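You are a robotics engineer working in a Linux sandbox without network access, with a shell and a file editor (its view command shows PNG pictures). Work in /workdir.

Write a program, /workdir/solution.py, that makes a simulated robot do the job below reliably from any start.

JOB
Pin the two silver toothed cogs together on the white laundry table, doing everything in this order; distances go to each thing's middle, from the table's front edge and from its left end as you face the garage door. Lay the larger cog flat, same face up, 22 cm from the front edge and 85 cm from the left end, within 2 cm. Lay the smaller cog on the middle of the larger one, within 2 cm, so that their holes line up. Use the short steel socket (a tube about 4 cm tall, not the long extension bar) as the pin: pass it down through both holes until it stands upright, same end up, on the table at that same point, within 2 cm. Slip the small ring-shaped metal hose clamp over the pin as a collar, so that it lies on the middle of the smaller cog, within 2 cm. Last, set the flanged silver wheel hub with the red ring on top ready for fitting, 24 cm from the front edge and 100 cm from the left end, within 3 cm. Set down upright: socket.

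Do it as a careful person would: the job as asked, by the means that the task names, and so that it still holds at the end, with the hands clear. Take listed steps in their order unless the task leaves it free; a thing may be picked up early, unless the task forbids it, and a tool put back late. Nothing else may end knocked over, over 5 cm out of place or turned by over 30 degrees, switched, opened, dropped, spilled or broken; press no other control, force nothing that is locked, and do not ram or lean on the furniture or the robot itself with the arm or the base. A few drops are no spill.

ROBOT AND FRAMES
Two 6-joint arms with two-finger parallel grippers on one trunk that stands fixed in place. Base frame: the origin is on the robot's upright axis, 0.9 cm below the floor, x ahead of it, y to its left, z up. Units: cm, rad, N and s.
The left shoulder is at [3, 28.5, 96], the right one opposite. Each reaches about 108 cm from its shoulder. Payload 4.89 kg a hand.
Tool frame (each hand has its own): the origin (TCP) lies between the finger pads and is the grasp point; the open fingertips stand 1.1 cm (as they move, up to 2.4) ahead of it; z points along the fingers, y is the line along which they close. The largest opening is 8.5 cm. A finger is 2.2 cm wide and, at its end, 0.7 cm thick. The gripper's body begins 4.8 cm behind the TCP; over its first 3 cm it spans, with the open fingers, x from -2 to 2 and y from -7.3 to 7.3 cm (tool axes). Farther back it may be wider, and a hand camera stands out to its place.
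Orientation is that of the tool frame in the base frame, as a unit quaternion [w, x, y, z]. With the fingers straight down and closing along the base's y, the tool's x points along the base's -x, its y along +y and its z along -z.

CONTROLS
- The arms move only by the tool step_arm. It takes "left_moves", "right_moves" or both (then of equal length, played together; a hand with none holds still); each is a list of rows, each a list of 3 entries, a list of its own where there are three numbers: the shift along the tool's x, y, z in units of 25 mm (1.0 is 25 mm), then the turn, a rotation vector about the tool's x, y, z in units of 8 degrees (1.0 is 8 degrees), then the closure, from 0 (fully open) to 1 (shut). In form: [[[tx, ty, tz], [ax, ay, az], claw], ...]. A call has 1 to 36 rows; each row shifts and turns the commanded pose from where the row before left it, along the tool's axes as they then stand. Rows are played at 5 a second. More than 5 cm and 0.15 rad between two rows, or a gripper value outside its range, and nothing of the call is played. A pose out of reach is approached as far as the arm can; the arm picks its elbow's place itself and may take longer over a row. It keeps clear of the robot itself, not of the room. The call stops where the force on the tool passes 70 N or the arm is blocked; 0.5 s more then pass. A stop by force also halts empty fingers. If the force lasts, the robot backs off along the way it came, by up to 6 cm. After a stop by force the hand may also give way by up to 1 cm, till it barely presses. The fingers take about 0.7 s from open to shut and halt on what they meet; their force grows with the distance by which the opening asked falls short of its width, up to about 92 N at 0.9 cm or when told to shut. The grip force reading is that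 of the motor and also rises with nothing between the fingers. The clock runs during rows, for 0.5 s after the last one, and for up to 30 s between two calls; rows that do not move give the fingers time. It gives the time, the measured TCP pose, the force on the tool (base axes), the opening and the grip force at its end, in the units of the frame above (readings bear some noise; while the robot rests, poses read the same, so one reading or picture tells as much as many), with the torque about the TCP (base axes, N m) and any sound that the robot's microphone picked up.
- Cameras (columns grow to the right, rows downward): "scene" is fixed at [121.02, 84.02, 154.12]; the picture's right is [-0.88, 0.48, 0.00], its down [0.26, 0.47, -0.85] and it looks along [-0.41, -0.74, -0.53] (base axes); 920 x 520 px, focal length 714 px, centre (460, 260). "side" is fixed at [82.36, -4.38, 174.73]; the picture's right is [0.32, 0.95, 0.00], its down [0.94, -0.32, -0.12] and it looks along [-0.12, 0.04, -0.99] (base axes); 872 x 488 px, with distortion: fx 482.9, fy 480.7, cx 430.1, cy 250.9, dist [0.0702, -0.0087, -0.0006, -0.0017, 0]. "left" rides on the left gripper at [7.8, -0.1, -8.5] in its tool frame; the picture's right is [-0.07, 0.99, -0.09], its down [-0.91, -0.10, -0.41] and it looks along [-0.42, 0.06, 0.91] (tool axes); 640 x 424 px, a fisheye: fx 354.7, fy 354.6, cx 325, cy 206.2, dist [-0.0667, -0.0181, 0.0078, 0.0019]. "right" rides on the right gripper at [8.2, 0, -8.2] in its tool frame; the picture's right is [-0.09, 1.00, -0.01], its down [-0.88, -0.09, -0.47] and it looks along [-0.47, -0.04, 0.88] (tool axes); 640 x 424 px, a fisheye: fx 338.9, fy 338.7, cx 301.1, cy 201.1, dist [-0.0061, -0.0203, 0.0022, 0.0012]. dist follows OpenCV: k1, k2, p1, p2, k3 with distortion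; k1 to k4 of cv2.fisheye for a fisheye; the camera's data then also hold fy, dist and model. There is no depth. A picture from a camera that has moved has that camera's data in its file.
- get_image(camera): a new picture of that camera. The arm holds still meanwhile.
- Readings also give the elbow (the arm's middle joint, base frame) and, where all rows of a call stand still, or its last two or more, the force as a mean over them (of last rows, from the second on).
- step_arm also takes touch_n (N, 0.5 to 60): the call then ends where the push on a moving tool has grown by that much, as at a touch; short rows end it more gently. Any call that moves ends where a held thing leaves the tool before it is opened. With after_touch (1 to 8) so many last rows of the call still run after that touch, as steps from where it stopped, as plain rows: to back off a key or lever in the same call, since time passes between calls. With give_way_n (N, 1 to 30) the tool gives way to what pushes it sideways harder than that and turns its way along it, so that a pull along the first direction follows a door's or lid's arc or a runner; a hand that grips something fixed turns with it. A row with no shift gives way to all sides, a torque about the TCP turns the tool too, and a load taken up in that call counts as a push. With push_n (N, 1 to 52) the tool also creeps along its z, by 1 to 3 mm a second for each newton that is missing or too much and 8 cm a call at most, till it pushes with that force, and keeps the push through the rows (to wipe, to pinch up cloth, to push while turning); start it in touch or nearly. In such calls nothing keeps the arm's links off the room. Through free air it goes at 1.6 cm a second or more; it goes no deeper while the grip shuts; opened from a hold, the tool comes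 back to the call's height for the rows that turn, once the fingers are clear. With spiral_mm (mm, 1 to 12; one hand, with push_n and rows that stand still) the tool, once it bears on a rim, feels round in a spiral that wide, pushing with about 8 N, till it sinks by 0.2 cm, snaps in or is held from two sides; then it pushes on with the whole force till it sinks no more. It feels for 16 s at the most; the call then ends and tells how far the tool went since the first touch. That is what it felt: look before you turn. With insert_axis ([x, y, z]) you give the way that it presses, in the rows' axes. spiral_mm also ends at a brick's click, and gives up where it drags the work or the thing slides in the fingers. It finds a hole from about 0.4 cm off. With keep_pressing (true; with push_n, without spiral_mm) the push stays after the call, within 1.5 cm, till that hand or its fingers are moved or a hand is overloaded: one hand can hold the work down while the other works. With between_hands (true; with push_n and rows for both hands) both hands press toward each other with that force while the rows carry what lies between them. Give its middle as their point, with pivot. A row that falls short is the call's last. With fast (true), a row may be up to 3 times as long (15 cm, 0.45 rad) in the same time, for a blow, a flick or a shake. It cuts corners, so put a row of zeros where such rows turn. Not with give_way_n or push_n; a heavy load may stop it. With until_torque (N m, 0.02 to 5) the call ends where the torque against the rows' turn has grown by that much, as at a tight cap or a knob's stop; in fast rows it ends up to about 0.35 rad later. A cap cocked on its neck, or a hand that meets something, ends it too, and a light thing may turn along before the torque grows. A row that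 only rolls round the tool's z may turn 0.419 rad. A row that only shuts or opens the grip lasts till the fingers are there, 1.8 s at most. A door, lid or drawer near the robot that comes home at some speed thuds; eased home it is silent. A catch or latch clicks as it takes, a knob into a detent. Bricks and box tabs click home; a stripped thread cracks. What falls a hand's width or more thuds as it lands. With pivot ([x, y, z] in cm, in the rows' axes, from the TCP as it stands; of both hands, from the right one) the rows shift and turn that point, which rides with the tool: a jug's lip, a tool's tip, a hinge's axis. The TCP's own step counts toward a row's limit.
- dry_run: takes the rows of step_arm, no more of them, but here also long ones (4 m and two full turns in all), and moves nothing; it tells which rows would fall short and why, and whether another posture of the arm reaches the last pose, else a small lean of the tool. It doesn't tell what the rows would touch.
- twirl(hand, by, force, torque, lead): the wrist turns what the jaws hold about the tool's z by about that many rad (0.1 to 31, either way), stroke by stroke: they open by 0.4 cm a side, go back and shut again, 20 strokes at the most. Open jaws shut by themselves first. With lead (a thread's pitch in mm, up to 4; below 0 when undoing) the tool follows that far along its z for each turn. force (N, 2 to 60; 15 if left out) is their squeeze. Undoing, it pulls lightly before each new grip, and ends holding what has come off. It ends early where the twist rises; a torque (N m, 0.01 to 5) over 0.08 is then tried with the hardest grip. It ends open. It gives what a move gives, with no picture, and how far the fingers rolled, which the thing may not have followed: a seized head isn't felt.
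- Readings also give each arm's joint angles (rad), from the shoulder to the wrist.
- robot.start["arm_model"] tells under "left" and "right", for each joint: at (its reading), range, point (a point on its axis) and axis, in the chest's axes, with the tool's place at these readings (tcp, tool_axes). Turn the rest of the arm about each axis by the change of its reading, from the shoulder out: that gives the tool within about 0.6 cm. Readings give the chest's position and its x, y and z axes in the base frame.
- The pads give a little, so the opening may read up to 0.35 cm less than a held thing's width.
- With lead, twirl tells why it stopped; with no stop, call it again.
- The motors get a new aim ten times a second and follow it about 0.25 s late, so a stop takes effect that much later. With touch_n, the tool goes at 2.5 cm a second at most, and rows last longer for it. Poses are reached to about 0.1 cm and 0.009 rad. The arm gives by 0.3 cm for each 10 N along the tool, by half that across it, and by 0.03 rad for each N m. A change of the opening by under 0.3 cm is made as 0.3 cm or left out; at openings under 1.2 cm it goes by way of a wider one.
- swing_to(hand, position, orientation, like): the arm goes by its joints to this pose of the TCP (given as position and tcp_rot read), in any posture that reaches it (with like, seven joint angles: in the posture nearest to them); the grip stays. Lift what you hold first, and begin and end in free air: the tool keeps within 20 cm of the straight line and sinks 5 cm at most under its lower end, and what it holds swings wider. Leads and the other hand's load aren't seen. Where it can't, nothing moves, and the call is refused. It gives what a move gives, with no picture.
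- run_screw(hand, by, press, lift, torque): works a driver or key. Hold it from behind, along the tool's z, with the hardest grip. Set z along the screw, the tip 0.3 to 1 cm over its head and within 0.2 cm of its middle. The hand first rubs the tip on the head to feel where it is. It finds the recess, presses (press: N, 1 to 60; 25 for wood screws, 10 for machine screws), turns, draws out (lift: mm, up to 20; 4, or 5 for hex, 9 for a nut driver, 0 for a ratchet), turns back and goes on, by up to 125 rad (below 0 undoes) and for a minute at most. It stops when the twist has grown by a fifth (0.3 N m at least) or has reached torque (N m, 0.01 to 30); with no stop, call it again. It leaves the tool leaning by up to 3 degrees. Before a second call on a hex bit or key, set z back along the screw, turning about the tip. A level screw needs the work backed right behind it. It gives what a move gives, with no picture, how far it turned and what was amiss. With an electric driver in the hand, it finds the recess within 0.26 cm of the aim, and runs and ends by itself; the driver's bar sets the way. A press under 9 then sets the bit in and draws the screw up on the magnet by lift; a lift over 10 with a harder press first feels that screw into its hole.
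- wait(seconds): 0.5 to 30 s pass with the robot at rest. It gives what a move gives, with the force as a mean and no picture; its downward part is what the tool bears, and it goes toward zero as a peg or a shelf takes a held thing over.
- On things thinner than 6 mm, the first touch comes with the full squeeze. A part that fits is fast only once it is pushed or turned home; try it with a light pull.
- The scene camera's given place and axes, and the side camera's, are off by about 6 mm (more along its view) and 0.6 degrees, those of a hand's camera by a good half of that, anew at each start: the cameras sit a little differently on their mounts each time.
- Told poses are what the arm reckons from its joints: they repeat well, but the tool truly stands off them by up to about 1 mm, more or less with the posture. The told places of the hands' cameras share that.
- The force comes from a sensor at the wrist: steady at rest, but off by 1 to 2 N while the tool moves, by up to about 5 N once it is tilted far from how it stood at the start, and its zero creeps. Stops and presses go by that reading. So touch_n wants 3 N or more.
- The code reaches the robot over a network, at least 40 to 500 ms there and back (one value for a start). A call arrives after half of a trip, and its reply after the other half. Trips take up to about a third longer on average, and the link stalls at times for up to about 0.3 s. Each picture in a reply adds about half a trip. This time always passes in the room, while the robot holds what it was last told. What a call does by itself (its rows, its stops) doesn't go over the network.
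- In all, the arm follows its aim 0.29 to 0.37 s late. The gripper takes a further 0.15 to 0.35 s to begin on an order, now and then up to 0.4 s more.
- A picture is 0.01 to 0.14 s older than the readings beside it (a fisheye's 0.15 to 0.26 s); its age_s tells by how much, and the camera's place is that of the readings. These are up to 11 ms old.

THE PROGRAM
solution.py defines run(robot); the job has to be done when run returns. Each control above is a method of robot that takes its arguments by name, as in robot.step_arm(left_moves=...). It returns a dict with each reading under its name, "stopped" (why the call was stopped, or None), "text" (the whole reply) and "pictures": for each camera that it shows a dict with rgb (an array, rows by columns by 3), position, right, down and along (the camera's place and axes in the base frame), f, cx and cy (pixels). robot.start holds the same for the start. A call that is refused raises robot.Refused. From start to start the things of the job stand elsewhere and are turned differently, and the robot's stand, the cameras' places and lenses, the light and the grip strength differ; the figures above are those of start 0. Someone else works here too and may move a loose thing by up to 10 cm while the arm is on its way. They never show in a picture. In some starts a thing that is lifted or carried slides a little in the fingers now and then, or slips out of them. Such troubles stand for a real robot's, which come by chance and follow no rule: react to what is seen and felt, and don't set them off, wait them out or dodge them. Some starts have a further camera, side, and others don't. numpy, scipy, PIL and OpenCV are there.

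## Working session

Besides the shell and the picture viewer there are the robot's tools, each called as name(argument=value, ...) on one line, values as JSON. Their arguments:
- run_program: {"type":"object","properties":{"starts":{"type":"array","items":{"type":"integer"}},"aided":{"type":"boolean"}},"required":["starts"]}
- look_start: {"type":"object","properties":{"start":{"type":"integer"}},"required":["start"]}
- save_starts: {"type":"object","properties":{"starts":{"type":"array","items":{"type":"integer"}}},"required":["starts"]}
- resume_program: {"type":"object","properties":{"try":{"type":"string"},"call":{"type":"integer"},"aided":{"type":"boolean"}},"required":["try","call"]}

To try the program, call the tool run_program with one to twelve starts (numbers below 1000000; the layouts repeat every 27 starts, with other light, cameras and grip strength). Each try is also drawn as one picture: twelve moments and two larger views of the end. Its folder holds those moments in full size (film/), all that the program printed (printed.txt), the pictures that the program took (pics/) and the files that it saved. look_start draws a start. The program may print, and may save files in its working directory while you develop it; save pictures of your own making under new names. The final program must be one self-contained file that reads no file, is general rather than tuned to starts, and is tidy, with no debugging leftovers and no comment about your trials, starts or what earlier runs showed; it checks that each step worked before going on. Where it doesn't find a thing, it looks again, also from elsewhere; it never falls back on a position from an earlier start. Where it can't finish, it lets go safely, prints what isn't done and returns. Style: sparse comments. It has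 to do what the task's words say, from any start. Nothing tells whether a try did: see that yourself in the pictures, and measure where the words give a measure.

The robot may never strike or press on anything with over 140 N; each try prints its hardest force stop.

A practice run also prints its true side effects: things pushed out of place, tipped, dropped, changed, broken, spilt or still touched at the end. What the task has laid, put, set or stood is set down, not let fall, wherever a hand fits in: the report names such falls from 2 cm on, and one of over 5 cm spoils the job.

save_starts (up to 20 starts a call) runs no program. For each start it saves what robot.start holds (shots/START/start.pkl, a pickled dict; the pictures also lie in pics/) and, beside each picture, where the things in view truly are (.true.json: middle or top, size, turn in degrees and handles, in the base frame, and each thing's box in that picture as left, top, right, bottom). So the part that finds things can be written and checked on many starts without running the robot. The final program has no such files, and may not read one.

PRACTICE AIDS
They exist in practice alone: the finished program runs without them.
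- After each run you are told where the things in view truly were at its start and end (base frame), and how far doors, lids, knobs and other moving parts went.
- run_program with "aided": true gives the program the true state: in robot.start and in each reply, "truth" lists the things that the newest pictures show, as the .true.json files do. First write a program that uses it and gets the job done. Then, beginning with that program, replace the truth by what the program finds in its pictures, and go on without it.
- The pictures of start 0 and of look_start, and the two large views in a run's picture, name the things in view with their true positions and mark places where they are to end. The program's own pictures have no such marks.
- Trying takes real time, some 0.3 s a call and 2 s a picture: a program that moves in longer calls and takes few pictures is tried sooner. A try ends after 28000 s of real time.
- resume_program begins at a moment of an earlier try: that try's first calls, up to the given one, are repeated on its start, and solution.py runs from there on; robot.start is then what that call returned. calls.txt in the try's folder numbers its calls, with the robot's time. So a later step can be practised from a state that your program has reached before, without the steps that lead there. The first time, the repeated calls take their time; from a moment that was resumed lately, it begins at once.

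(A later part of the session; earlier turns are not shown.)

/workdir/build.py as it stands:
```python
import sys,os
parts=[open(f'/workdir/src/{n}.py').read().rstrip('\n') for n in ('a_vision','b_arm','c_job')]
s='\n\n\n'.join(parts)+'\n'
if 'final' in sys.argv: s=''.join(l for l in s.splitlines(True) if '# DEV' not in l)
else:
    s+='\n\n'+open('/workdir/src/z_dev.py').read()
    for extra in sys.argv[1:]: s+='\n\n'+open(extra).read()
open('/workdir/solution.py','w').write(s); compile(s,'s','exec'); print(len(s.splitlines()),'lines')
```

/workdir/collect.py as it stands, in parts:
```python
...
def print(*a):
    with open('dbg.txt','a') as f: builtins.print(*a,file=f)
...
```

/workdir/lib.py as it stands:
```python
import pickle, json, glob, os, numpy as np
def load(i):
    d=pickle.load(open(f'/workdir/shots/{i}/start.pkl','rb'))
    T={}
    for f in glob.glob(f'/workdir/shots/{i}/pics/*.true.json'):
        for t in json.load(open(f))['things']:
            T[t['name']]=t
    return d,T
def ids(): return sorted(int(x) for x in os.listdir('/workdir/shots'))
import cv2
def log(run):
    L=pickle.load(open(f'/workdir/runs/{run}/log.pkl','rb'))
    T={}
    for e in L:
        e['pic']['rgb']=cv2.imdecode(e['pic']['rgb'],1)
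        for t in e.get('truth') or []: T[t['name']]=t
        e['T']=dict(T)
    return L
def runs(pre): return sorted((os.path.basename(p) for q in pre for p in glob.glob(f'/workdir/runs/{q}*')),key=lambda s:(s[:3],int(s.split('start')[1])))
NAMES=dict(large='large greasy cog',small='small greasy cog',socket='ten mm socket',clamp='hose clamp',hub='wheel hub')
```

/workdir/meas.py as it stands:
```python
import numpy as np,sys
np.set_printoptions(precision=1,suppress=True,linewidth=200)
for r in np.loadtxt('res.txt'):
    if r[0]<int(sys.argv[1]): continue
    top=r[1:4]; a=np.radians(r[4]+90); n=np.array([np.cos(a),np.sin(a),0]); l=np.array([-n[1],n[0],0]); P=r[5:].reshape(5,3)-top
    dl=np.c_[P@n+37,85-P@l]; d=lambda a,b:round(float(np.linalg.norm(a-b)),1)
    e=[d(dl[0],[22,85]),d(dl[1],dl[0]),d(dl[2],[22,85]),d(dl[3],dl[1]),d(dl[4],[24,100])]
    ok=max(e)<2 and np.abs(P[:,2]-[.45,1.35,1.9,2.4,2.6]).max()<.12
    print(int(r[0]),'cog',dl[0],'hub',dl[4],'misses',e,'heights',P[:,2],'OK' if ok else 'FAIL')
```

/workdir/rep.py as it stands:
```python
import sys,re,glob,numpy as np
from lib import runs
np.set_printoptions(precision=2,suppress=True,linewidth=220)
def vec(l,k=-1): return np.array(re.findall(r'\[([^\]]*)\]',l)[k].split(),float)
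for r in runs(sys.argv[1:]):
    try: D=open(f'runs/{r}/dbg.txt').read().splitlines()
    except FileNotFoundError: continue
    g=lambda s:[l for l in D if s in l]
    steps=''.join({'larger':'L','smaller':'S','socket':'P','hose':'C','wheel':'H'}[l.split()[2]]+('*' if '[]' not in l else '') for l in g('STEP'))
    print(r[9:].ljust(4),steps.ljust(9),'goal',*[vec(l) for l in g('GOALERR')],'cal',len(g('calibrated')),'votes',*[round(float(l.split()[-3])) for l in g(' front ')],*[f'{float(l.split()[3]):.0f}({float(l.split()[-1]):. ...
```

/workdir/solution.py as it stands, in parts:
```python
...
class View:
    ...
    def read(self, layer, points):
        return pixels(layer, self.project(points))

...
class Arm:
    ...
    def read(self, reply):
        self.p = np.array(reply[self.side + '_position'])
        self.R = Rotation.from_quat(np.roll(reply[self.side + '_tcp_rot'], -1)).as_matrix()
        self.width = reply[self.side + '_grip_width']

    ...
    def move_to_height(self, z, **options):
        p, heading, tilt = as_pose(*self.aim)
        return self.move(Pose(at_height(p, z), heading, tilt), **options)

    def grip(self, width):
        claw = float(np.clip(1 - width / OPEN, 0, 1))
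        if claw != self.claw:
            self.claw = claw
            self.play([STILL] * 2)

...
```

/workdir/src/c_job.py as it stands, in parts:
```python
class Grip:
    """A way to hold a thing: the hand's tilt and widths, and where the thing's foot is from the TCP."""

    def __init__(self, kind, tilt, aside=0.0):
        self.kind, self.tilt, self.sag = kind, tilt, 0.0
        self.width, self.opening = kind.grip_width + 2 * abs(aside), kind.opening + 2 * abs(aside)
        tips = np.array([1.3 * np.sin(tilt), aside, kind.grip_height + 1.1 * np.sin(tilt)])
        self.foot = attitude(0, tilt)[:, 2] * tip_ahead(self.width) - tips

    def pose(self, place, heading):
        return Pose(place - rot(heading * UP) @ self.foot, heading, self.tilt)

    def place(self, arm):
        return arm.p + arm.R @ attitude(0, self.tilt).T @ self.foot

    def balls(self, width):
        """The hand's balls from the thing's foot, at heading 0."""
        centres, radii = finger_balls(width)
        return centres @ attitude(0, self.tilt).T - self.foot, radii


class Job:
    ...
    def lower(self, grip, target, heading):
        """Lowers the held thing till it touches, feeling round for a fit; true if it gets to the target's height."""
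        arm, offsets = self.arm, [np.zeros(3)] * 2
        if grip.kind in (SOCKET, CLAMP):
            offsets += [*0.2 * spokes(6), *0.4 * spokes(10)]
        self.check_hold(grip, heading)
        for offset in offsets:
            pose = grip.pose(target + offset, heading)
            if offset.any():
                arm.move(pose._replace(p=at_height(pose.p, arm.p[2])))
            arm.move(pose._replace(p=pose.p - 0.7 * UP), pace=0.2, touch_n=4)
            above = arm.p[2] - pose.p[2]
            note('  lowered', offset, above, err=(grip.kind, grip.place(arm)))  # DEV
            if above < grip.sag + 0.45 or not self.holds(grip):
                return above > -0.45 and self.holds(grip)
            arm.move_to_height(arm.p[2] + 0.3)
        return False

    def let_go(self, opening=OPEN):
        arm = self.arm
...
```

```bash
cd /workdir && python3 rep.py 016; for r in runs/016*; do echo $r; grep -E "likely|STOPPED|STEP" $r/dbg.txt | cut -c1-70; done
```

```text
1000 LLSPCHH   goal [ 0.05  0.01 -0.04] cal 1 votes 81 36(12) 73(0) likely 4 low 7 off 0.09 0.06 0.03 0.09 0.1 slid [-0.01 -0.01 -1.6 ] ERR [-1.38 -0.49  1.74] tilt 0 | 179/61 END 467.3 57/28 STOPPED stopped in row 9 (right hand): the held thing 
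1002 LLSPCCH   goal [ 0.09 -0.2  -0.04] cal 1 votes 73 46(14) 105(0) likely 4 low 5 off 0.06 0.09 0.04 0.06 0.52 slid [ 0.36  0.15 -1.9 ] ERR [-0.35 -0.13  1.64] tilt 0 | 173/60 END 429.7 55/27 STOPPED stopped in row 10 (right hand): the held thing 127/47 STOPPED stopped in row 13 (right hand): the held thin
1004 LSPCH     goal [ 0.13 -0.14  0.14] cal 2 votes 50 28(10) 66(0) likely 4 low 5 off 0.12 0.22 0.06 0.09 0.11 slid [-0.02 -0.02  0.  ] ERR [ 0.04 -0.04  0.4 ] tilt 6 | 155/58 END 390.5
runs/016_start1000
38/21   likely smaller cog [ 0.19  0.03  0.01 -0.01 -0.01  0.   -0.   
40/22   likely socket [ 0.57 -0.02  0.03  0.01  0.06  0.02  0.03  0.17
42/23   likely hose clamp [ 0.03  0.02  0.09  0.12  0.1  -0.01 -0.    
46/25   likely wheel hub [0.58 0.   0.   0.   0.   0.   0.   0.   0.  
48/26 STEP larger cog []
57/28 STOPPED stopped in row 9 (right hand): the held thing left the t
65/31 STEP larger cog []
82/36 STEP smaller cog []
101/41 STEP socket []
119/46 STEP hose clamp []
138/51 STEP wheel hub []
161/56 STEP wheel hub []
runs/016_start1002
38/21   likely smaller cog [ 0.19  0.03  0.02 -0.01 -0.    0.01  0.   
40/22   likely socket [ 0.52 -0.01  0.03  0.    0.06  0.08  0.03  0.02
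42/23   likely hose clamp [ 0.01  0.03  0.09  0.1   0.22  0.12 -0.    
44/24   likely wheel hub [ 0.7  -0.02  0.02  0.    0.    0.    0.    0
46/25 STEP larger cog []
55/27 STOPPED stopped in row 10 (right hand): the held thing left the 
63/30 STEP larger cog []
80/35 STEP smaller cog []
99/40 STEP socket []
117/45 STEP hose clamp []
127/47 STOPPED stopped in row 13 (right hand): the held thing left the
136/50 STEP hose clamp []
155/55 STEP wheel hub []
runs/016_start1004
38/21   likely smaller cog [ 0.19  0.11  0.03 -0.    0.   -0.    0.01 
40/22   likely socket [ 0.53  0.    0.07  0.02  0.07  0.01  0.11  0.01
42/23   likely hose clamp [ 0.55  0.08  0.05  0.11  0.06 -0.02  0.03 -
44/24   likely wheel hub [ 0.69  0.02  0.   -0.    0.    0.    0.    0
46/25 STEP larger cog []
63/30 STEP smaller cog []
82/35 STEP socket []
117/48 STEP hose clamp []
136/53 STEP wheel hub []
```

```bash
cd /workdir && python3 - <<'E'
p='src/c_job.py'; s=open(p).read()
s=s.replace('''            arm.move_to_height(arm.p[2] + 0.3)
        return False
''','''            arm.move_to_height(arm.p[2] + 0.3)
        grip.sag = above
        return False
''')
s=s.replace('''"""A way to hold a thing: the hand's tilt and widths, and where the thing's foot is from the TCP."""''','''"""A way to hold a thing: the hand's tilt and widths, its foot from the TCP, and how far it may have sagged."""''')
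open(p,'w').write(s)
E
python3 build.py final; awk 'length>120' solution.py; cp solution.py final_v2.py
```

```text
967 lines
```

run_program(starts=[1012,1013,1014,1015,1016,1017,1018,1019,1020,1021,1022,1023])

```text
start 1012: the program ran to its end; ended at 496 s after 199 calls; force stops 0; side effects: none; picture: runs/017_start1012/film.png
truly, at the start (base frame, cm): large greasy cog middle [79.4, -26.0, 75.6], turned 75.0 degrees; laundry table top [98.9, -12.0, 75.2], turned -87.0 degrees; small greasy cog middle [83.1, -2.9, 75.6], turned 93.0 degrees; ten mm socket middle [91.2, 2.3, 77.1], turned 175.0 degrees; hose clamp middle [72.6, -5.4, 75.8], turned 178.0 degrees; wheel hub middle [95.6, -8.8, 77.8], turned 170.0 degrees; face cloth middle [76.6, 26.9, 75.5], its own corners [[89.8, 11.0, 75.5], [92.4, 39.1, 75.5], [64.2, 42.2, 75.5], [61.5, 14.1, 75.5]], 100% lying open
truly, at the end (base frame, cm): large greasy cog middle [84.1, -13.2, 75.6], turned 80.0 degrees; laundry table top [98.9, -12.0, 75.2], turned -87.0 degrees; small greasy cog middle [84.1, -13.1, 76.5], turned 87.0 degrees; ten mm socket middle [84.1, -13.2, 77.1], turned 168.0 degrees; hose clamp middle [83.8, -13.3, 77.6], turned -175.0 degrees; wheel hub middle [86.8, -28.1, 77.8], turned 160.0 degrees; hub bearing middle [86.8, -28.1, 80.9], slid to 0.0 (shut 0.0, open 1.1); pet bowl middle [69.1, 60.2, 77.9], turned 53.0 degrees
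truly, parts that move: hub bearing slides from 0 (shut) to 11 (open) mm: 0 at the start, 0 to 0 on the way, 0 at the end; kitchen scale tare button slides from 0 (shut) to 2 (open) mm: -0 at the start, -0 to -0 on the way, -0 at the end; clothespin jaw turns from 0 (shut) to 15 (open) degrees: -0 at the start, -0 to -0 on the way, -0 at the end; clothespin jaw turns from 0 (shut) to 15 (open) degrees: -0 at the start, -0 to -0 on the way, -0 at the end
The larger cog was lost on the way; trying again.
The larger cog was lost on the way; trying again.
The hose clamp was lost on the way; trying again.
The hose clamp was not picked up; trying again.

start 1013: the program ran to its end; ended at 496 s after 182 calls; force stops 0; side effects: none; picture: runs/017_start1013/film.png
truly, at the start (base frame, cm): large greasy cog middle [72.4, -31.4, 77.2], turned 33.0 degrees; laundry table top [95.0, -24.2, 76.7], turned -96.0 degrees; small greasy cog middle [72.0, -2.8, 77.2], turned -88.0 degrees; ten mm socket middle [94.2, -11.6, 78.6], turned 14.0 degrees; hose clamp middle [63.5, -0.4, 77.3], turned -4.0 degrees; wheel hub middle [97.1, -22.9, 79.3], turned -19.0 degrees
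truly, at the end (base frame, cm): large greasy cog middle [80.2, -22.8, 77.2], turned 40.0 degrees; laundry table top [95.0, -24.2, 76.7], turned -96.0 degrees; small greasy cog middle [80.0, -22.7, 78.1], turned -104.0 degrees; ten mm socket middle [80.0, -22.8, 78.6], turned 9.0 degrees; hose clamp middle [80.4, -22.9, 79.1], turned -34.0 degrees; wheel hub middle [80.4, -37.8, 79.3], turned -27.0 degrees; hub bearing middle [80.4, -37.8, 82.4], slid to 0.0 (shut 0.0, open 1.1); socket extension middle [101.2, -6.5, 77.3], turned 84.0 degrees
truly, parts that move: hub bearing slides from 0 (shut) to 11 (open) mm: 0 at the start, 0 to 0 on the way, 0 at the end; kitchen scale tare button slides from 0 (shut) to 2 (open) mm: -0 at the start, -0 to -0 on the way, -0 at the end; clothespin jaw turns from 0 (shut) to 15 (open) degrees: -0 at the start, -0 to -0 on the way, -0 at the end; clothespin jaw turns from 0 (shut) to 15 (open) degrees: -0 at the start, -0 to -0 on the way, -0 at the end; clothespin jaw turns from 0 (shut) to 15 (open) degrees: -0 at the start, -0 to -0 on the way, -0 at the end; clothespin jaw turns from 0 (shut) to 15 (open) degrees: -0 at the start, -0 to -0 on the way, -0 at the end
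The larger cog was lost on the way; trying again.
The larger cog was lost on the way; trying again.
The smaller cog was lost on the way; trying again.

start 1014: the program ran to its end; ended at 331 s after 131 calls; force stops 0; side effects: none; picture: runs/017_start1014/film.png
truly, at the start (base frame, cm): large greasy cog middle [75.2, -27.5, 76.7], turned 169.0 degrees; laundry table top [92.8, -21.4, 76.3], turned -95.0 degrees; small greasy cog middle [76.2, -4.3, 76.7], turned 85.0 degrees; ten mm socket middle [89.4, -8.4, 78.2], turned 100.0 degrees; hose clamp middle [63.8, -7.4, 76.9], turned -133.0 degrees; wheel hub middle [91.1, -28.6, 78.9], turned 106.0 degrees; hub bearing middle [91.1, -28.6, 82.0], slid to 0.0 (shut 0.0, open 1.1); face cloth middle [76.3, 20.3, 76.6], its own corners [[87.1, 2.6, 76.6], [93.6, 30.0, 76.6], [66.1, 37.1, 76.6], [59.6, 9.7, 76.6]], 100% lying open
truly, at the end (base frame, cm): large greasy cog middle [78.2, -20.4, 76.7], turned 174.0 degrees; laundry table top [92.8, -21.4, 76.3], turned -95.0 degrees; small greasy cog middle [78.2, -20.4, 77.6], turned 74.0 degrees; ten mm socket middle [78.1, -20.3, 78.2], turned 95.0 degrees; hose clamp middle [77.8, -20.6, 78.7], turned -144.0 degrees; wheel hub middle [78.8, -35.5, 78.9], turned 103.0 degrees; hub bearing middle [78.8, -35.5, 82.0], slid to 0.0 (shut 0.0, open 1.1)
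truly, parts that move: hub bearing slides from 0 (shut) to 11 (open) mm: 0 at the start, 0 to 0 on the way, 0 at the end; clothespin jaw turns from 0 (shut) to 15 (open) degrees: -0 at the start, -0 to -0 on the way, -0 at the end; clothespin jaw turns from 0 (shut) to 15 (open) degrees: -0 at the start, -0 to -0 on the way, -0 at the end; clothespin jaw turns from 0 (shut) to 15 (open) degrees: -0 at the start, -0 to -0 on the way, -0 at the end; clothespin jaw turns from 0 (shut) to 15 (open) degrees: -0 at the start, -0 to -0 on the way, -0 at the end

start 1015: the program ran to its end; ended at 367 s after 138 calls; force stops 0; side effects: none; picture: runs/017_start1015/film.png
truly, at the start (base frame, cm): large greasy cog middle [41.8, -77.2, 77.3], turned -74.0 degrees; laundry table top [64.2, -77.1, 76.9], turned -130.0 degrees; small greasy cog middle [60.7, -57.7, 77.3], turned 55.0 degrees; ten mm socket middle [76.5, -66.5, 78.8], turned -125.0 degrees; hose clamp middle [62.2, -70.3, 77.5], turned -126.0 degrees; wheel hub middle [71.7, -80.7, 79.5], turned -115.0 degrees; dish towel middle [12.3, -112.1, 77.4], its own corners [[31.6, -102.5, 77.2], [31.2, -102.4, 77.7], [3.4, -131.0, 77.7], [3.7, -131.3, 77.2]], 55% lying open; pet bowl middle [88.8, -10.4, 79.6], turned 87.0 degrees
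truly, at the end (base frame, cm): large greasy cog middle [52.6, -67.9, 77.3], turned -59.0 degrees; laundry table top [64.2, -77.1, 76.9], turned -130.0 degrees; small greasy cog middle [52.6, -67.9, 78.2], turned 42.0 degrees; ten mm socket middle [52.6, -68.0, 78.8], turned -134.0 degrees; hose clamp middle [52.3, -68.3, 79.3], turned -133.0 degrees; wheel hub middle [44.4, -80.6, 79.5], turned -130.0 degrees; hub bearing middle [44.4, -80.6, 82.6], slid to 0.0 (shut 0.0, open 1.1)
truly, parts that move: hub bearing slides from 0 (shut) to 11 (open) mm: 0 at the start, 0 to 0 on the way, 0 at the end; clothespin jaw turns from 0 (shut) to 15 (open) degrees: -0 at the start, -0 to -0 on the way, -0 at the end; clothespin jaw turns from 0 (shut) to 15 (open) degrees: -0 at the start, -0 to -0 on the way, -0 at the end; clothespin jaw turns from 0 (shut) to 15 (open) degrees: -0 at the start, -0 to -0 on the way, -0 at the end; clothespin jaw turns from 0 (shut) to 15 (open) degrees: -0 at the start, -0 to -0 on the way, -0 at the end

start 1016: the program ran to its end; ended at 362 s after 133 calls; force stops 0; side effects: none; picture: runs/017_start1016/film.png
truly, at the start (base frame, cm): large greasy cog middle [78.9, -25.6, 76.2], turned 120.0 degrees; laundry table top [97.7, -19.9, 75.8], turned -91.0 degrees; small greasy cog middle [78.4, -7.8, 76.2], turned -22.0 degrees; ten mm socket middle [99.7, -4.9, 77.7], turned -129.0 degrees; hose clamp middle [67.4, 1.2, 76.4], turned 156.0 degrees; wheel hub middle [99.0, -21.9, 78.4], turned 89.0 degrees; face cloth middle [78.6, 20.7, 76.1], its own corners [[90.5, 3.8, 76.1], [95.4, 31.5, 76.1], [67.5, 36.9, 76.1], [62.6, 9.2, 76.1]], 100% lying open; hub bearing middle [99.0, -21.9, 81.5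], slid to 0.0 (shut 0.0, open 1.1)
truly, at the end (base frame, cm): large greasy cog middle [82.9, -19.6, 76.2], turned 123.0 degrees; laundry table top [97.7, -19.9, 75.8], turned -91.0 degrees; small greasy cog middle [82.9, -19.6, 77.1], turned -31.0 degrees; ten mm socket middle [82.9, -19.5, 77.7], turned -135.0 degrees; hose clamp middle [82.6, -19.4, 78.2], turned 142.0 degrees; wheel hub middle [84.4, -34.7, 78.4], turned 82.0 degrees; hub bearing middle [84.4, -34.7, 81.5], slid to 0.0 (shut 0.0, open 1.1)
truly, parts that move: hub bearing slides from 0 (shut) to 11 (open) mm: 0 at the start, 0 to 0 on the way, 0 at the end; kitchen scale tare button slides from 0 (shut) to 2 (open) mm: -0 at the start, -0 to -0 on the way, -0 at the end; clothespin jaw turns from 0 (shut) to 15 (open) degrees: -0 at the start, -0 to -0 on the way, -0 at the end; clothespin jaw turns from 0 (shut) to 15 (open) degrees: -0 at the start, -0 to -0 on the way, -0 at the end; clothespin jaw turns from 0 (shut) to 15 (open) degrees: -0 at the start, -0 to -0 on the way, -0 at the end; clothespin jaw turns from 0 (shut) to 15 (open) degrees: -0 at the start, -0 to -0 on the way, -0 at the end

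start 1017: the program ran to its end; ended at 462 s after 167 calls; force stops 0; side effects: none; picture: runs/017_start1017/film.png
truly, at the start (base frame, cm): large greasy cog middle [86.6, -38.9, 76.4], turned 81.0 degrees; laundry table top [100.3, -24.6, 75.9], turned -93.0 degrees; small greasy cog middle [86.0, -13.9, 76.4], turned 87.0 degrees; ten mm socket middle [105.3, -20.5, 77.8], turned 79.0 degrees; hose clamp middle [69.4, -15.8, 76.5], turned 114.0 degrees; wheel hub middle [101.3, -40.1, 78.5], turned -71.0 degrees; face cloth middle [82.2, 16.4, 76.2], its own corners [[93.6, -0.8, 76.2], [99.2, 26.8, 76.2], [71.4, 32.9, 76.2], [65.9, 5.3, 76.2]], 100% lying open
truly, at the end (base frame, cm): large greasy cog middle [85.4, -23.8, 76.4], turned 92.0 degrees; laundry table top [100.3, -24.6, 75.9], turned -93.0 degrees; small greasy cog middle [85.4, -23.8, 77.3], turned 73.0 degrees; ten mm socket middle [85.3, -23.7, 77.8], turned 79.0 degrees; hose clamp middle [85.3, -23.2, 78.3], turned 97.0 degrees; wheel hub middle [86.4, -38.9, 78.5], turned -70.0 degrees; hub bearing middle [86.4, -38.9, 81.6], slid to 0.0 (shut 0.0, open 1.1)
truly, parts that move: hub bearing slides from 0 (shut) to 11 (open) mm: 0 at the start, 0 to 0 on the way, 0 at the end; clothespin jaw turns from 0 (shut) to 15 (open) degrees: -0 at the start, -0 to -0 on the way, -0 at the end; clothespin jaw turns from 0 (shut) to 15 (open) degrees: -0 at the start, -0 to -0 on the way, -0 at the end
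The larger cog was not picked up; trying again.

start 1018: the program ran to its end; ended at 386 s after 133 calls; force stops 0; side effects: none; picture: runs/017_start1018/film.png
truly, at the start (base frame, cm): large greasy cog middle [73.9, -13.5, 76.6], turned -64.0 degrees; laundry table top [95.7, -17.8, 76.2], turned -91.0 degrees; small greasy cog middle [79.0, 0.8, 76.6], turned -103.0 degrees; ten mm socket middle [97.3, -0.1, 78.0], turned -132.0 degrees; hose clamp middle [66.3, 1.0, 76.7], turned -173.0 degrees; wheel hub middle [95.5, -31.8, 78.7], turned 171.0 degrees; face cloth middle [76.5, 22.7, 76.4], its own corners [[88.4, 5.8, 76.4], [93.2, 33.6, 76.4], [65.3, 38.9, 76.4], [60.5, 11.2, 76.4]], 100% lying open
truly, at the end (base frame, cm): large greasy cog middle [81.0, -17.6, 76.6], turned -69.0 degrees; laundry table top [95.7, -17.8, 76.2], turned -91.0 degrees; small greasy cog middle [80.9, -17.6, 77.5], turned -115.0 degrees; ten mm socket middle [81.0, -17.6, 78.0], turned -139.0 degrees; hose clamp middle [80.7, -17.5, 78.5], turned 166.0 degrees; wheel hub middle [82.5, -32.6, 78.7], turned 171.0 degrees; hub bearing middle [82.5, -32.6, 81.8], slid to 0.0 (shut 0.0, open 1.1)
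truly, parts that move: hub bearing slides from 0 (shut) to 11 (open) mm: 0 at the start, 0 to 0 on the way, 0 at the end; kitchen scale tare button slides from 0 (shut) to 2 (open) mm: -0 at the start, -0 to -0 on the way, -0 at the end; clothespin jaw turns from 0 (shut) to 15 (open) degrees: -0 at the start, -0 to -0 on the way, -0 at the end; clothespin jaw turns from 0 (shut) to 15 (open) degrees: -0 at the start, -0 to -0 on the way, -0 at the end; clothespin jaw turns from 0 (shut) to 15 (open) degrees: -0 at the start, -0 to -0 on the way, -0 at the end

start 1019: the program ran to its end; ended at 487 s after 190 calls; force stops 0; side effects: none; picture: runs/017_start1019/film.png
truly, at the start (base frame, cm): large greasy cog middle [82.1, -23.2, 75.7], turned -49.0 degrees; laundry table top [102.2, -16.4, 75.3], turned -90.0 degrees; small greasy cog middle [86.5, -1.4, 75.7], turned -9.0 degrees; ten mm socket middle [101.3, -7.4, 77.2], turned -98.0 degrees; hose clamp middle [68.3, -17.3, 75.9], turned 25.0 degrees; wheel hub middle [97.1, -33.6, 77.9], turned 8.0 degrees; face cloth middle [82.0, 23.7, 75.6], its own corners [[94.4, 7.1, 75.6], [98.5, 35.0, 75.6], [70.5, 39.6, 75.6], [66.3, 11.7, 75.6]], 100% lying open; pet bowl middle [76.1, 50.1, 78.0], turned 123.0 degrees
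truly, at the end (base frame, cm): large greasy cog middle [87.2, -16.5, 75.7], turned -44.0 degrees; laundry table top [102.2, -16.4, 75.3], turned -90.0 degrees; small greasy cog middle [87.2, -16.5, 76.6], turned -12.0 degrees; ten mm socket middle [87.2, -16.6, 77.2], turned -101.0 degrees; hose clamp middle [87.6, -16.5, 77.7], turned 23.0 degrees; wheel hub middle [89.2, -31.4, 77.9], turned 10.0 degrees; hub bearing middle [89.2, -31.4, 81.0], slid to 0.0 (shut 0.0, open 1.1)
truly, parts that move: hub bearing slides from 0 (shut) to 11 (open) mm: 0 at the start, 0 to 0 on the way, 0 at the end; kitchen scale tare button slides from 0 (shut) to 2 (open) mm: -0 at the start, -0 to -0 on the way, -0 at the end; clothespin jaw turns from 0 (shut) to 15 (open) degrees: -0 at the start, -0 to -0 on the way, -0 at the end
The smaller cog was lost on the way; trying again.
The hose clamp was lost on the way; trying again.

start 1020: the program ran to its end; ended at 405 s after 159 calls; force stops 0; side effects: none; picture: runs/017_start1020/film.png
truly, at the start (base frame, cm): large greasy cog middle [72.2, -11.5, 76.9], turned -175.0 degrees; laundry table top [95.0, -11.0, 76.4], turned -87.0 degrees; small greasy cog middle [76.1, 6.7, 76.9], turned -179.0 degrees; ten mm socket middle [90.0, -1.2, 78.3], turned 61.0 degrees; hose clamp middle [60.8, 0.0, 77.0], turned -174.0 degrees; wheel hub middle [101.9, -9.3, 79.0], turned 162.0 degrees; face cloth middle [72.7, 27.9, 76.7], its own corners [[85.9, 12.0, 76.7], [88.5, 40.0, 76.7], [60.2, 43.1, 76.7], [57.6, 15.1, 76.7]], 100% lying open; dish towel middle [80.9, -72.0, 77.0], its own corners [[88.4, -51.8, 76.7], [88.1, -52.1, 77.3], [87.4, -91.9, 77.3], [87.7, -91.9, 76.7]], 55% lying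 open
truly, at the end (base frame, cm): large greasy cog middle [80.2, -11.7, 76.9], turned -178.0 degrees; laundry table top [95.0, -11.0, 76.4], turned -87.0 degrees; small greasy cog middle [80.1, -11.7, 77.8], turned 169.0 degrees; ten mm socket middle [80.0, -11.6, 78.3], turned 58.0 degrees; hose clamp middle [79.8, -11.5, 78.8], turned 166.0 degrees; wheel hub middle [83.0, -26.4, 79.0], turned 154.0 degrees; hub bearing middle [83.0, -26.4, 82.1], slid to 0.0 (shut 0.0, open 1.1); pet bowl middle [67.6, 59.9, 79.2], turned 62.0 degrees
truly, parts that move: hub bearing slides from 0 (shut) to 11 (open) mm: 0 at the start, 0 to 0 on the way, 0 at the end; kitchen scale tare button slides from 0 (shut) to 2 (open) mm: -0 at the start, -0 to -0 on the way, -0 at the end; clothespin jaw turns from 0 (shut) to 15 (open) degrees: -0 at the start, -0 to -0 on the way, -0 at the end; clothespin jaw turns from 0 (shut) to 15 (open) degrees: -0 at the start, -0 to -0 on the way, -0 at the end; clothespin jaw turns from 0 (shut) to 15 (open) degrees: -0 at the start, -0 to -0 on the way, -0 at the end

start 1021: the program ran to its end; ended at 348 s after 145 calls; force stops 0; side effects: none; picture: runs/017_start1021/film.png
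truly, at the start (base frame, cm): large greasy cog middle [71.7, -36.4, 76.1], turned -180.0 degrees; laundry table top [97.5, -19.0, 75.6], turned -92.0 degrees; small greasy cog middle [68.3, -6.0, 76.1], turned 153.0 degrees; ten mm socket middle [97.9, -20.5, 77.5], turned 75.0 degrees; hose clamp middle [67.6, -21.9, 76.2], turned -133.0 degrees; wheel hub middle [102.8, -27.3, 78.2], turned -2.0 degrees; face cloth middle [78.8, 21.8, 75.9], its own corners [[90.5, 4.7, 75.9], [95.6, 32.4, 75.9], [67.8, 38.1, 75.9], [62.7, 10.4, 75.9]], 100% lying open
truly, at the end (base frame, cm): large greasy cog middle [82.6, -18.3, 76.1], turned -167.0 degrees; laundry table top [97.5, -19.0, 75.6], turned -92.0 degrees; small greasy cog middle [82.8, -18.3, 77.0], turned 140.0 degrees; ten mm socket middle [82.7, -18.3, 77.5], turned 79.0 degrees; hose clamp middle [82.5, -18.5, 78.0], turned -129.0 degrees; wheel hub middle [84.1, -33.4, 78.2], turned -4.0 degrees; hub bearing middle [84.1, -33.4, 81.3], slid to 0.0 (shut 0.0, open 1.1); socket extension middle [101.4, -0.9, 76.2], turned 88.0 degrees
truly, parts that move: hub bearing slides from 0 (shut) to 11 (open) mm: 0 at the start, 0 to 0 on the way, 0 at the end; clothespin jaw turns from 0 (shut) to 15 (open) degrees: -0 at the start, -0 to -0 on the way, -0 at the end; kitchen scale tare button slides from 0 (shut) to 2 (open) mm: -0 at the start, -0 to -0 on the way, -0 at the end; clothespin jaw turns from 0 (shut) to 15 (open) degrees: -0 at the start, -0 to -0 on the way, -0 at the end; clothespin jaw turns from 0 (shut) to 15 (open) degrees: -0 at the start, -0 to -0 on the way, -0 at the end

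start 1022: the program ran to its end; ended at 371 s after 144 calls; force stops 0; side effects: none; picture: runs/017_start1022/film.png
truly, at the start (base frame, cm): large greasy cog middle [81.7, -34.2, 75.7], turned 6.0 degrees; laundry table top [97.1, -28.3, 75.2], turned -97.0 degrees; small greasy cog middle [83.1, -9.0, 75.7], turned -174.0 degrees; ten mm socket middle [93.8, -15.6, 77.1], turned -38.0 degrees; hose clamp middle [66.1, -26.9, 75.8], turned 153.0 degrees; wheel hub middle [104.6, -20.3, 77.8], turned 84.0 degrees; face cloth middle [81.9, 13.9, 75.5], its own corners [[92.1, -4.0, 75.5], [99.5, 23.1, 75.5], [72.3, 31.1, 75.5], [64.9, 3.9, 75.5]], 100% lying open
truly, at the end (base frame, cm): large greasy cog middle [83.1, -26.8, 75.7], turned 10.0 degrees; laundry table top [97.1, -28.3, 75.2], turned -97.0 degrees; small greasy cog middle [83.1, -26.8, 76.6], turned 175.0 degrees; ten mm socket middle [83.0, -26.8, 77.1], turned -43.0 degrees; hose clamp middle [82.8, -26.6, 77.6], turned 145.0 degrees; wheel hub middle [83.2, -41.9, 77.8], turned 71.0 degrees; hub bearing middle [83.2, -41.9, 80.9], slid to 0.0 (shut 0.0, open 1.1)
truly, parts that move: hub bearing slides from 0 (shut) to 11 (open) mm: 0 at the start, 0 to 0 on the way, 0 at the end; clothespin jaw turns from 0 (shut) to 15 (open) degrees: -0 at the start, -0 to -0 on the way, -0 at the end; clothespin jaw turns from 0 (shut) to 15 (open) degrees: -0 at the start, -0 to -0 on the way, -0 at the end; clothespin jaw turns from 0 (shut) to 15 (open) degrees: -0 at the start, -0 to -0 on the way, -0 at the end; clothespin jaw turns from 0 (shut) to 15 (open) degrees: -0 at the start, -0 to -0 on the way, -0 at the end
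The larger cog was lost on the way; trying again.

start 1023: the program ran to its end; ended at 378 s after 149 calls; force stops 0; side effects: none; picture: runs/017_start1023/film.png
truly, at the start (base frame, cm): large greasy cog middle [79.8, -2.1, 75.9], turned -15.0 degrees; laundry table top [96.0, -8.7, 75.5], turned -86.0 degrees; small greasy cog middle [75.4, 7.5, 75.9], turned -179.0 degrees; ten mm socket middle [97.8, 4.2, 77.4], turned -153.0 degrees; hose clamp middle [75.4, -27.2, 76.1], turned -100.0 degrees; wheel hub middle [99.1, -9.4, 78.1], turned -171.0 degrees; face cloth middle [73.4, 30.1, 75.8], its own corners [[86.7, 14.3, 75.8], [89.2, 42.3, 75.8], [61.0, 45.3, 75.8], [58.5, 17.2, 75.8]], 100% lying open
truly, at the end (base frame, cm): large greasy cog middle [81.0, -9.7, 75.9], turned -20.0 degrees; laundry table top [96.0, -8.7, 75.5], turned -86.0 degrees; small greasy cog middle [81.2, -9.7, 76.8], turned 169.0 degrees; ten mm socket middle [81.2, -9.8, 77.4], turned -165.0 degrees; hose clamp middle [81.2, -10.2, 77.9], turned -94.0 degrees; wheel hub middle [84.0, -24.5, 78.1], turned -178.0 degrees; hub bearing middle [84.0, -24.5, 81.2], slid to 0.0 (shut 0.0, open 1.1); pet bowl middle [69.8, 56.3, 78.2], turned 58.0 degrees
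truly, parts that move: hub bearing slides from 0 (shut) to 11 (open) mm: 0 at the start, 0 to 0 on the way, 0 at the end; clothespin jaw turns from 0 (shut) to 15 (open) degrees: -0 at the start, -0 to -0 on the way, -0 at the end; clothespin jaw turns from 0 (shut) to 15 (open) degrees: -0 at the start, -0 to -0 on the way, -0 at the end; clothespin jaw turns from 0 (shut) to 15 (open) degrees: -0 at the start, -0 to -0 on the way, -0 at the end; kitchen scale tare button slides from 0 (shut) to 2 (open) mm: -0 at the start, -0 to -0 on the way, -0 at the end; clothespin jaw turns from 0 (shut) to 15 (open) degrees: -0 at the start, -0 to -0 on the way, -0 at the end
```

```bash
cd /workdir && cat >> res.txt <<'E'
1012 98.9 -12.0 75.2 -87 84.1 -13.2 75.6 84.1 -13.1 76.5 84.1 -13.2 77.1 83.8 -13.3 77.6 86.8 -28.1 77.8
1013 95.0 -24.2 76.7 -96 80.2 -22.8 77.2 80.0 -22.7 78.1 80.0 -22.8 78.6 80.4 -22.9 79.1 80.4 -37.8 79.3
1014 92.8 -21.4 76.3 -95 78.2 -20.4 76.7 78.2 -20.4 77.6 78.1 -20.3 78.2 77.8 -20.6 78.7 78.8 -35.5 78.9
1015 64.2 -77.1 76.9 -130 52.6 -67.9 77.3 52.6 -67.9 78.2 52.6 -68.0 78.8 52.3 -68.3 79.3 44.4 -80.6 79.5
1016 97.7 -19.9 75.8 -91 82.9 -19.6 76.2 82.9 -19.6 77.1 82.9 -19.5 77.7 82.6 -19.4 78.2 84.4 -34.7 78.4
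1017 100.3 -24.6 75.9 -93 85.4 -23.8 76.4 85.4 -23.8 77.3 85.3 -23.7 77.8 85.3 -23.2 78.3 86.4 -38.9 78.5
1018 95.7 -17.8 76.2 -91 81.0 -17.6 76.6 80.9 -17.6 77.5 81.0 -17.6 78.0 80.7 -17.5 78.5 82.5 -32.6 78.7
1019 102.2 -16.4 75.3 -90 87.2 -16.5 75.7 87.2 -16.5 76.6 87.2 -16.6 77.2 87.6 -16.5 77.7 89.2 -31.4 77.9
1020 95.0 -11.0 76.4 -87 80.2 -11.7 76.9 80.1 -11.7 77.8 80.0 -11.6 78.3 79.8 -11.5 78.8 83.0 -26.4 79.0
1021 97.5 -19.0 75.6 -92 82.6 -18.3 76.1 82.8 -18.3 77.0 82.7 -18.3 77.5 82.5 -18.5 78.0 84.1 -33.4 78.2
1022 97.1 -28.3 75.2 -97 83.1 -26.8 75.7 83.1 -26.8 76.6 83.0 -26.8 77.1 82.8 -26.6 77.6 83.2 -41.9 77.8
1023 96.0 -8.7 75.5 -86 81.0 -9.7 75.9 81.2 -9.7 76.8 81.2 -9.8 77.4 81.2 -10.2 77.9 84.0 -24.5 78.1
E
python3 meas.py 1012; ls runs/017_start1022/pics | grep png | head -24 | tr '\n' ' '; python3 - <<'E'
import json,glob
f=sorted(glob.glob('/workdir/runs/017_start1022/pics/*_right.json'))[3]; print(list(json.load(open(f))))
E
```

```text
1012 cog [22.2 85.4] hub [ 24.1 100.4] misses [0.5, 0.1, 0.5, 0.4, 0.5] heights [0.4 1.3 1.9 2.4 2.6] OK
1013 cog [22.1 85.2] hub [ 23.9 100.1] misses [0.2, 0.2, 0.2, 0.4, 0.1] heights [0.5 1.4 1.9 2.4 2.6] OK
1014 cog [22.4 85.3] hub [ 24.3 100.3] misses [0.5, 0.0, 0.3, 0.4, 0.4] heights [0.4 1.3 1.9 2.4 2.6] OK
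1015 cog [22.2 85.4] hub [ 24.1 100.4] misses [0.5, 0.0, 0.6, 0.5, 0.4] heights [0.4 1.3 1.9 2.4 2.6] OK
1016 cog [22.2 85. ] hub [ 24. 100.] misses [0.2, 0.0, 0.2, 0.4, 0.0] heights [0.4 1.3 1.9 2.4 2.6] OK
1017 cog [22.1 85. ] hub [ 23.9 100. ] misses [0.1, 0.0, 0.1, 0.6, 0.1] heights [0.5 1.4 1.9 2.4 2.6] OK
1018 cog [22.3 85.1] hub [ 24.1 100. ] misses [0.3, 0.1, 0.3, 0.2, 0.1] heights [0.4 1.3 1.8 2.3 2.5] OK
1019 cog [22.  85.1] hub [ 24. 100.] misses [0.1, 0.0, 0.2, 0.4, 0.0] heights [0.4 1.3 1.9 2.4 2.6] OK
1020 cog [22.2 84.9] hub [24.2 99.8] misses [0.2, 0.1, 0.2, 0.4, 0.3] heights [0.5 1.4 1.9 2.4 2.6] OK
1021 cog [22.1 84.8] hub [24.1 99.9] misses [0.2, 0.2, 0.3, 0.4, 0.2] heights [0.5 1.4 1.9 2.4 2.6] OK
1022 cog [22.9 85.2] hub [ 24.9 100.2] misses [0.9, 0.0, 0.9, 0.4, 0.9] heights [0.5 1.4 1.9 2.4 2.6] OK
1023 cog [22. 85.] hub [23.9 99.9] misses [0.1, 0.2, 0.2, 0.5, 0.1] heights [0.4 1.3 1.9 2.4 2.6] OK
000_left.png 000_right.png 000_scene.png 000_side.png 005_right.png 007_right.png 010_right.png 012_right.png 015_right.png 017_right.png 020_right.png 022_right.png 025_right.png 027_right.png 030_left.png 033_left.png 036_left.png 041_right.png 043_right.png 046_right.png 048_right.png 051_right.png 053_right.png 056_right.png ['position', 'right', 'down', 'along', 'f', 'cx', 'cy', 'fy', 'dist', 'model', 'age_s']
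```

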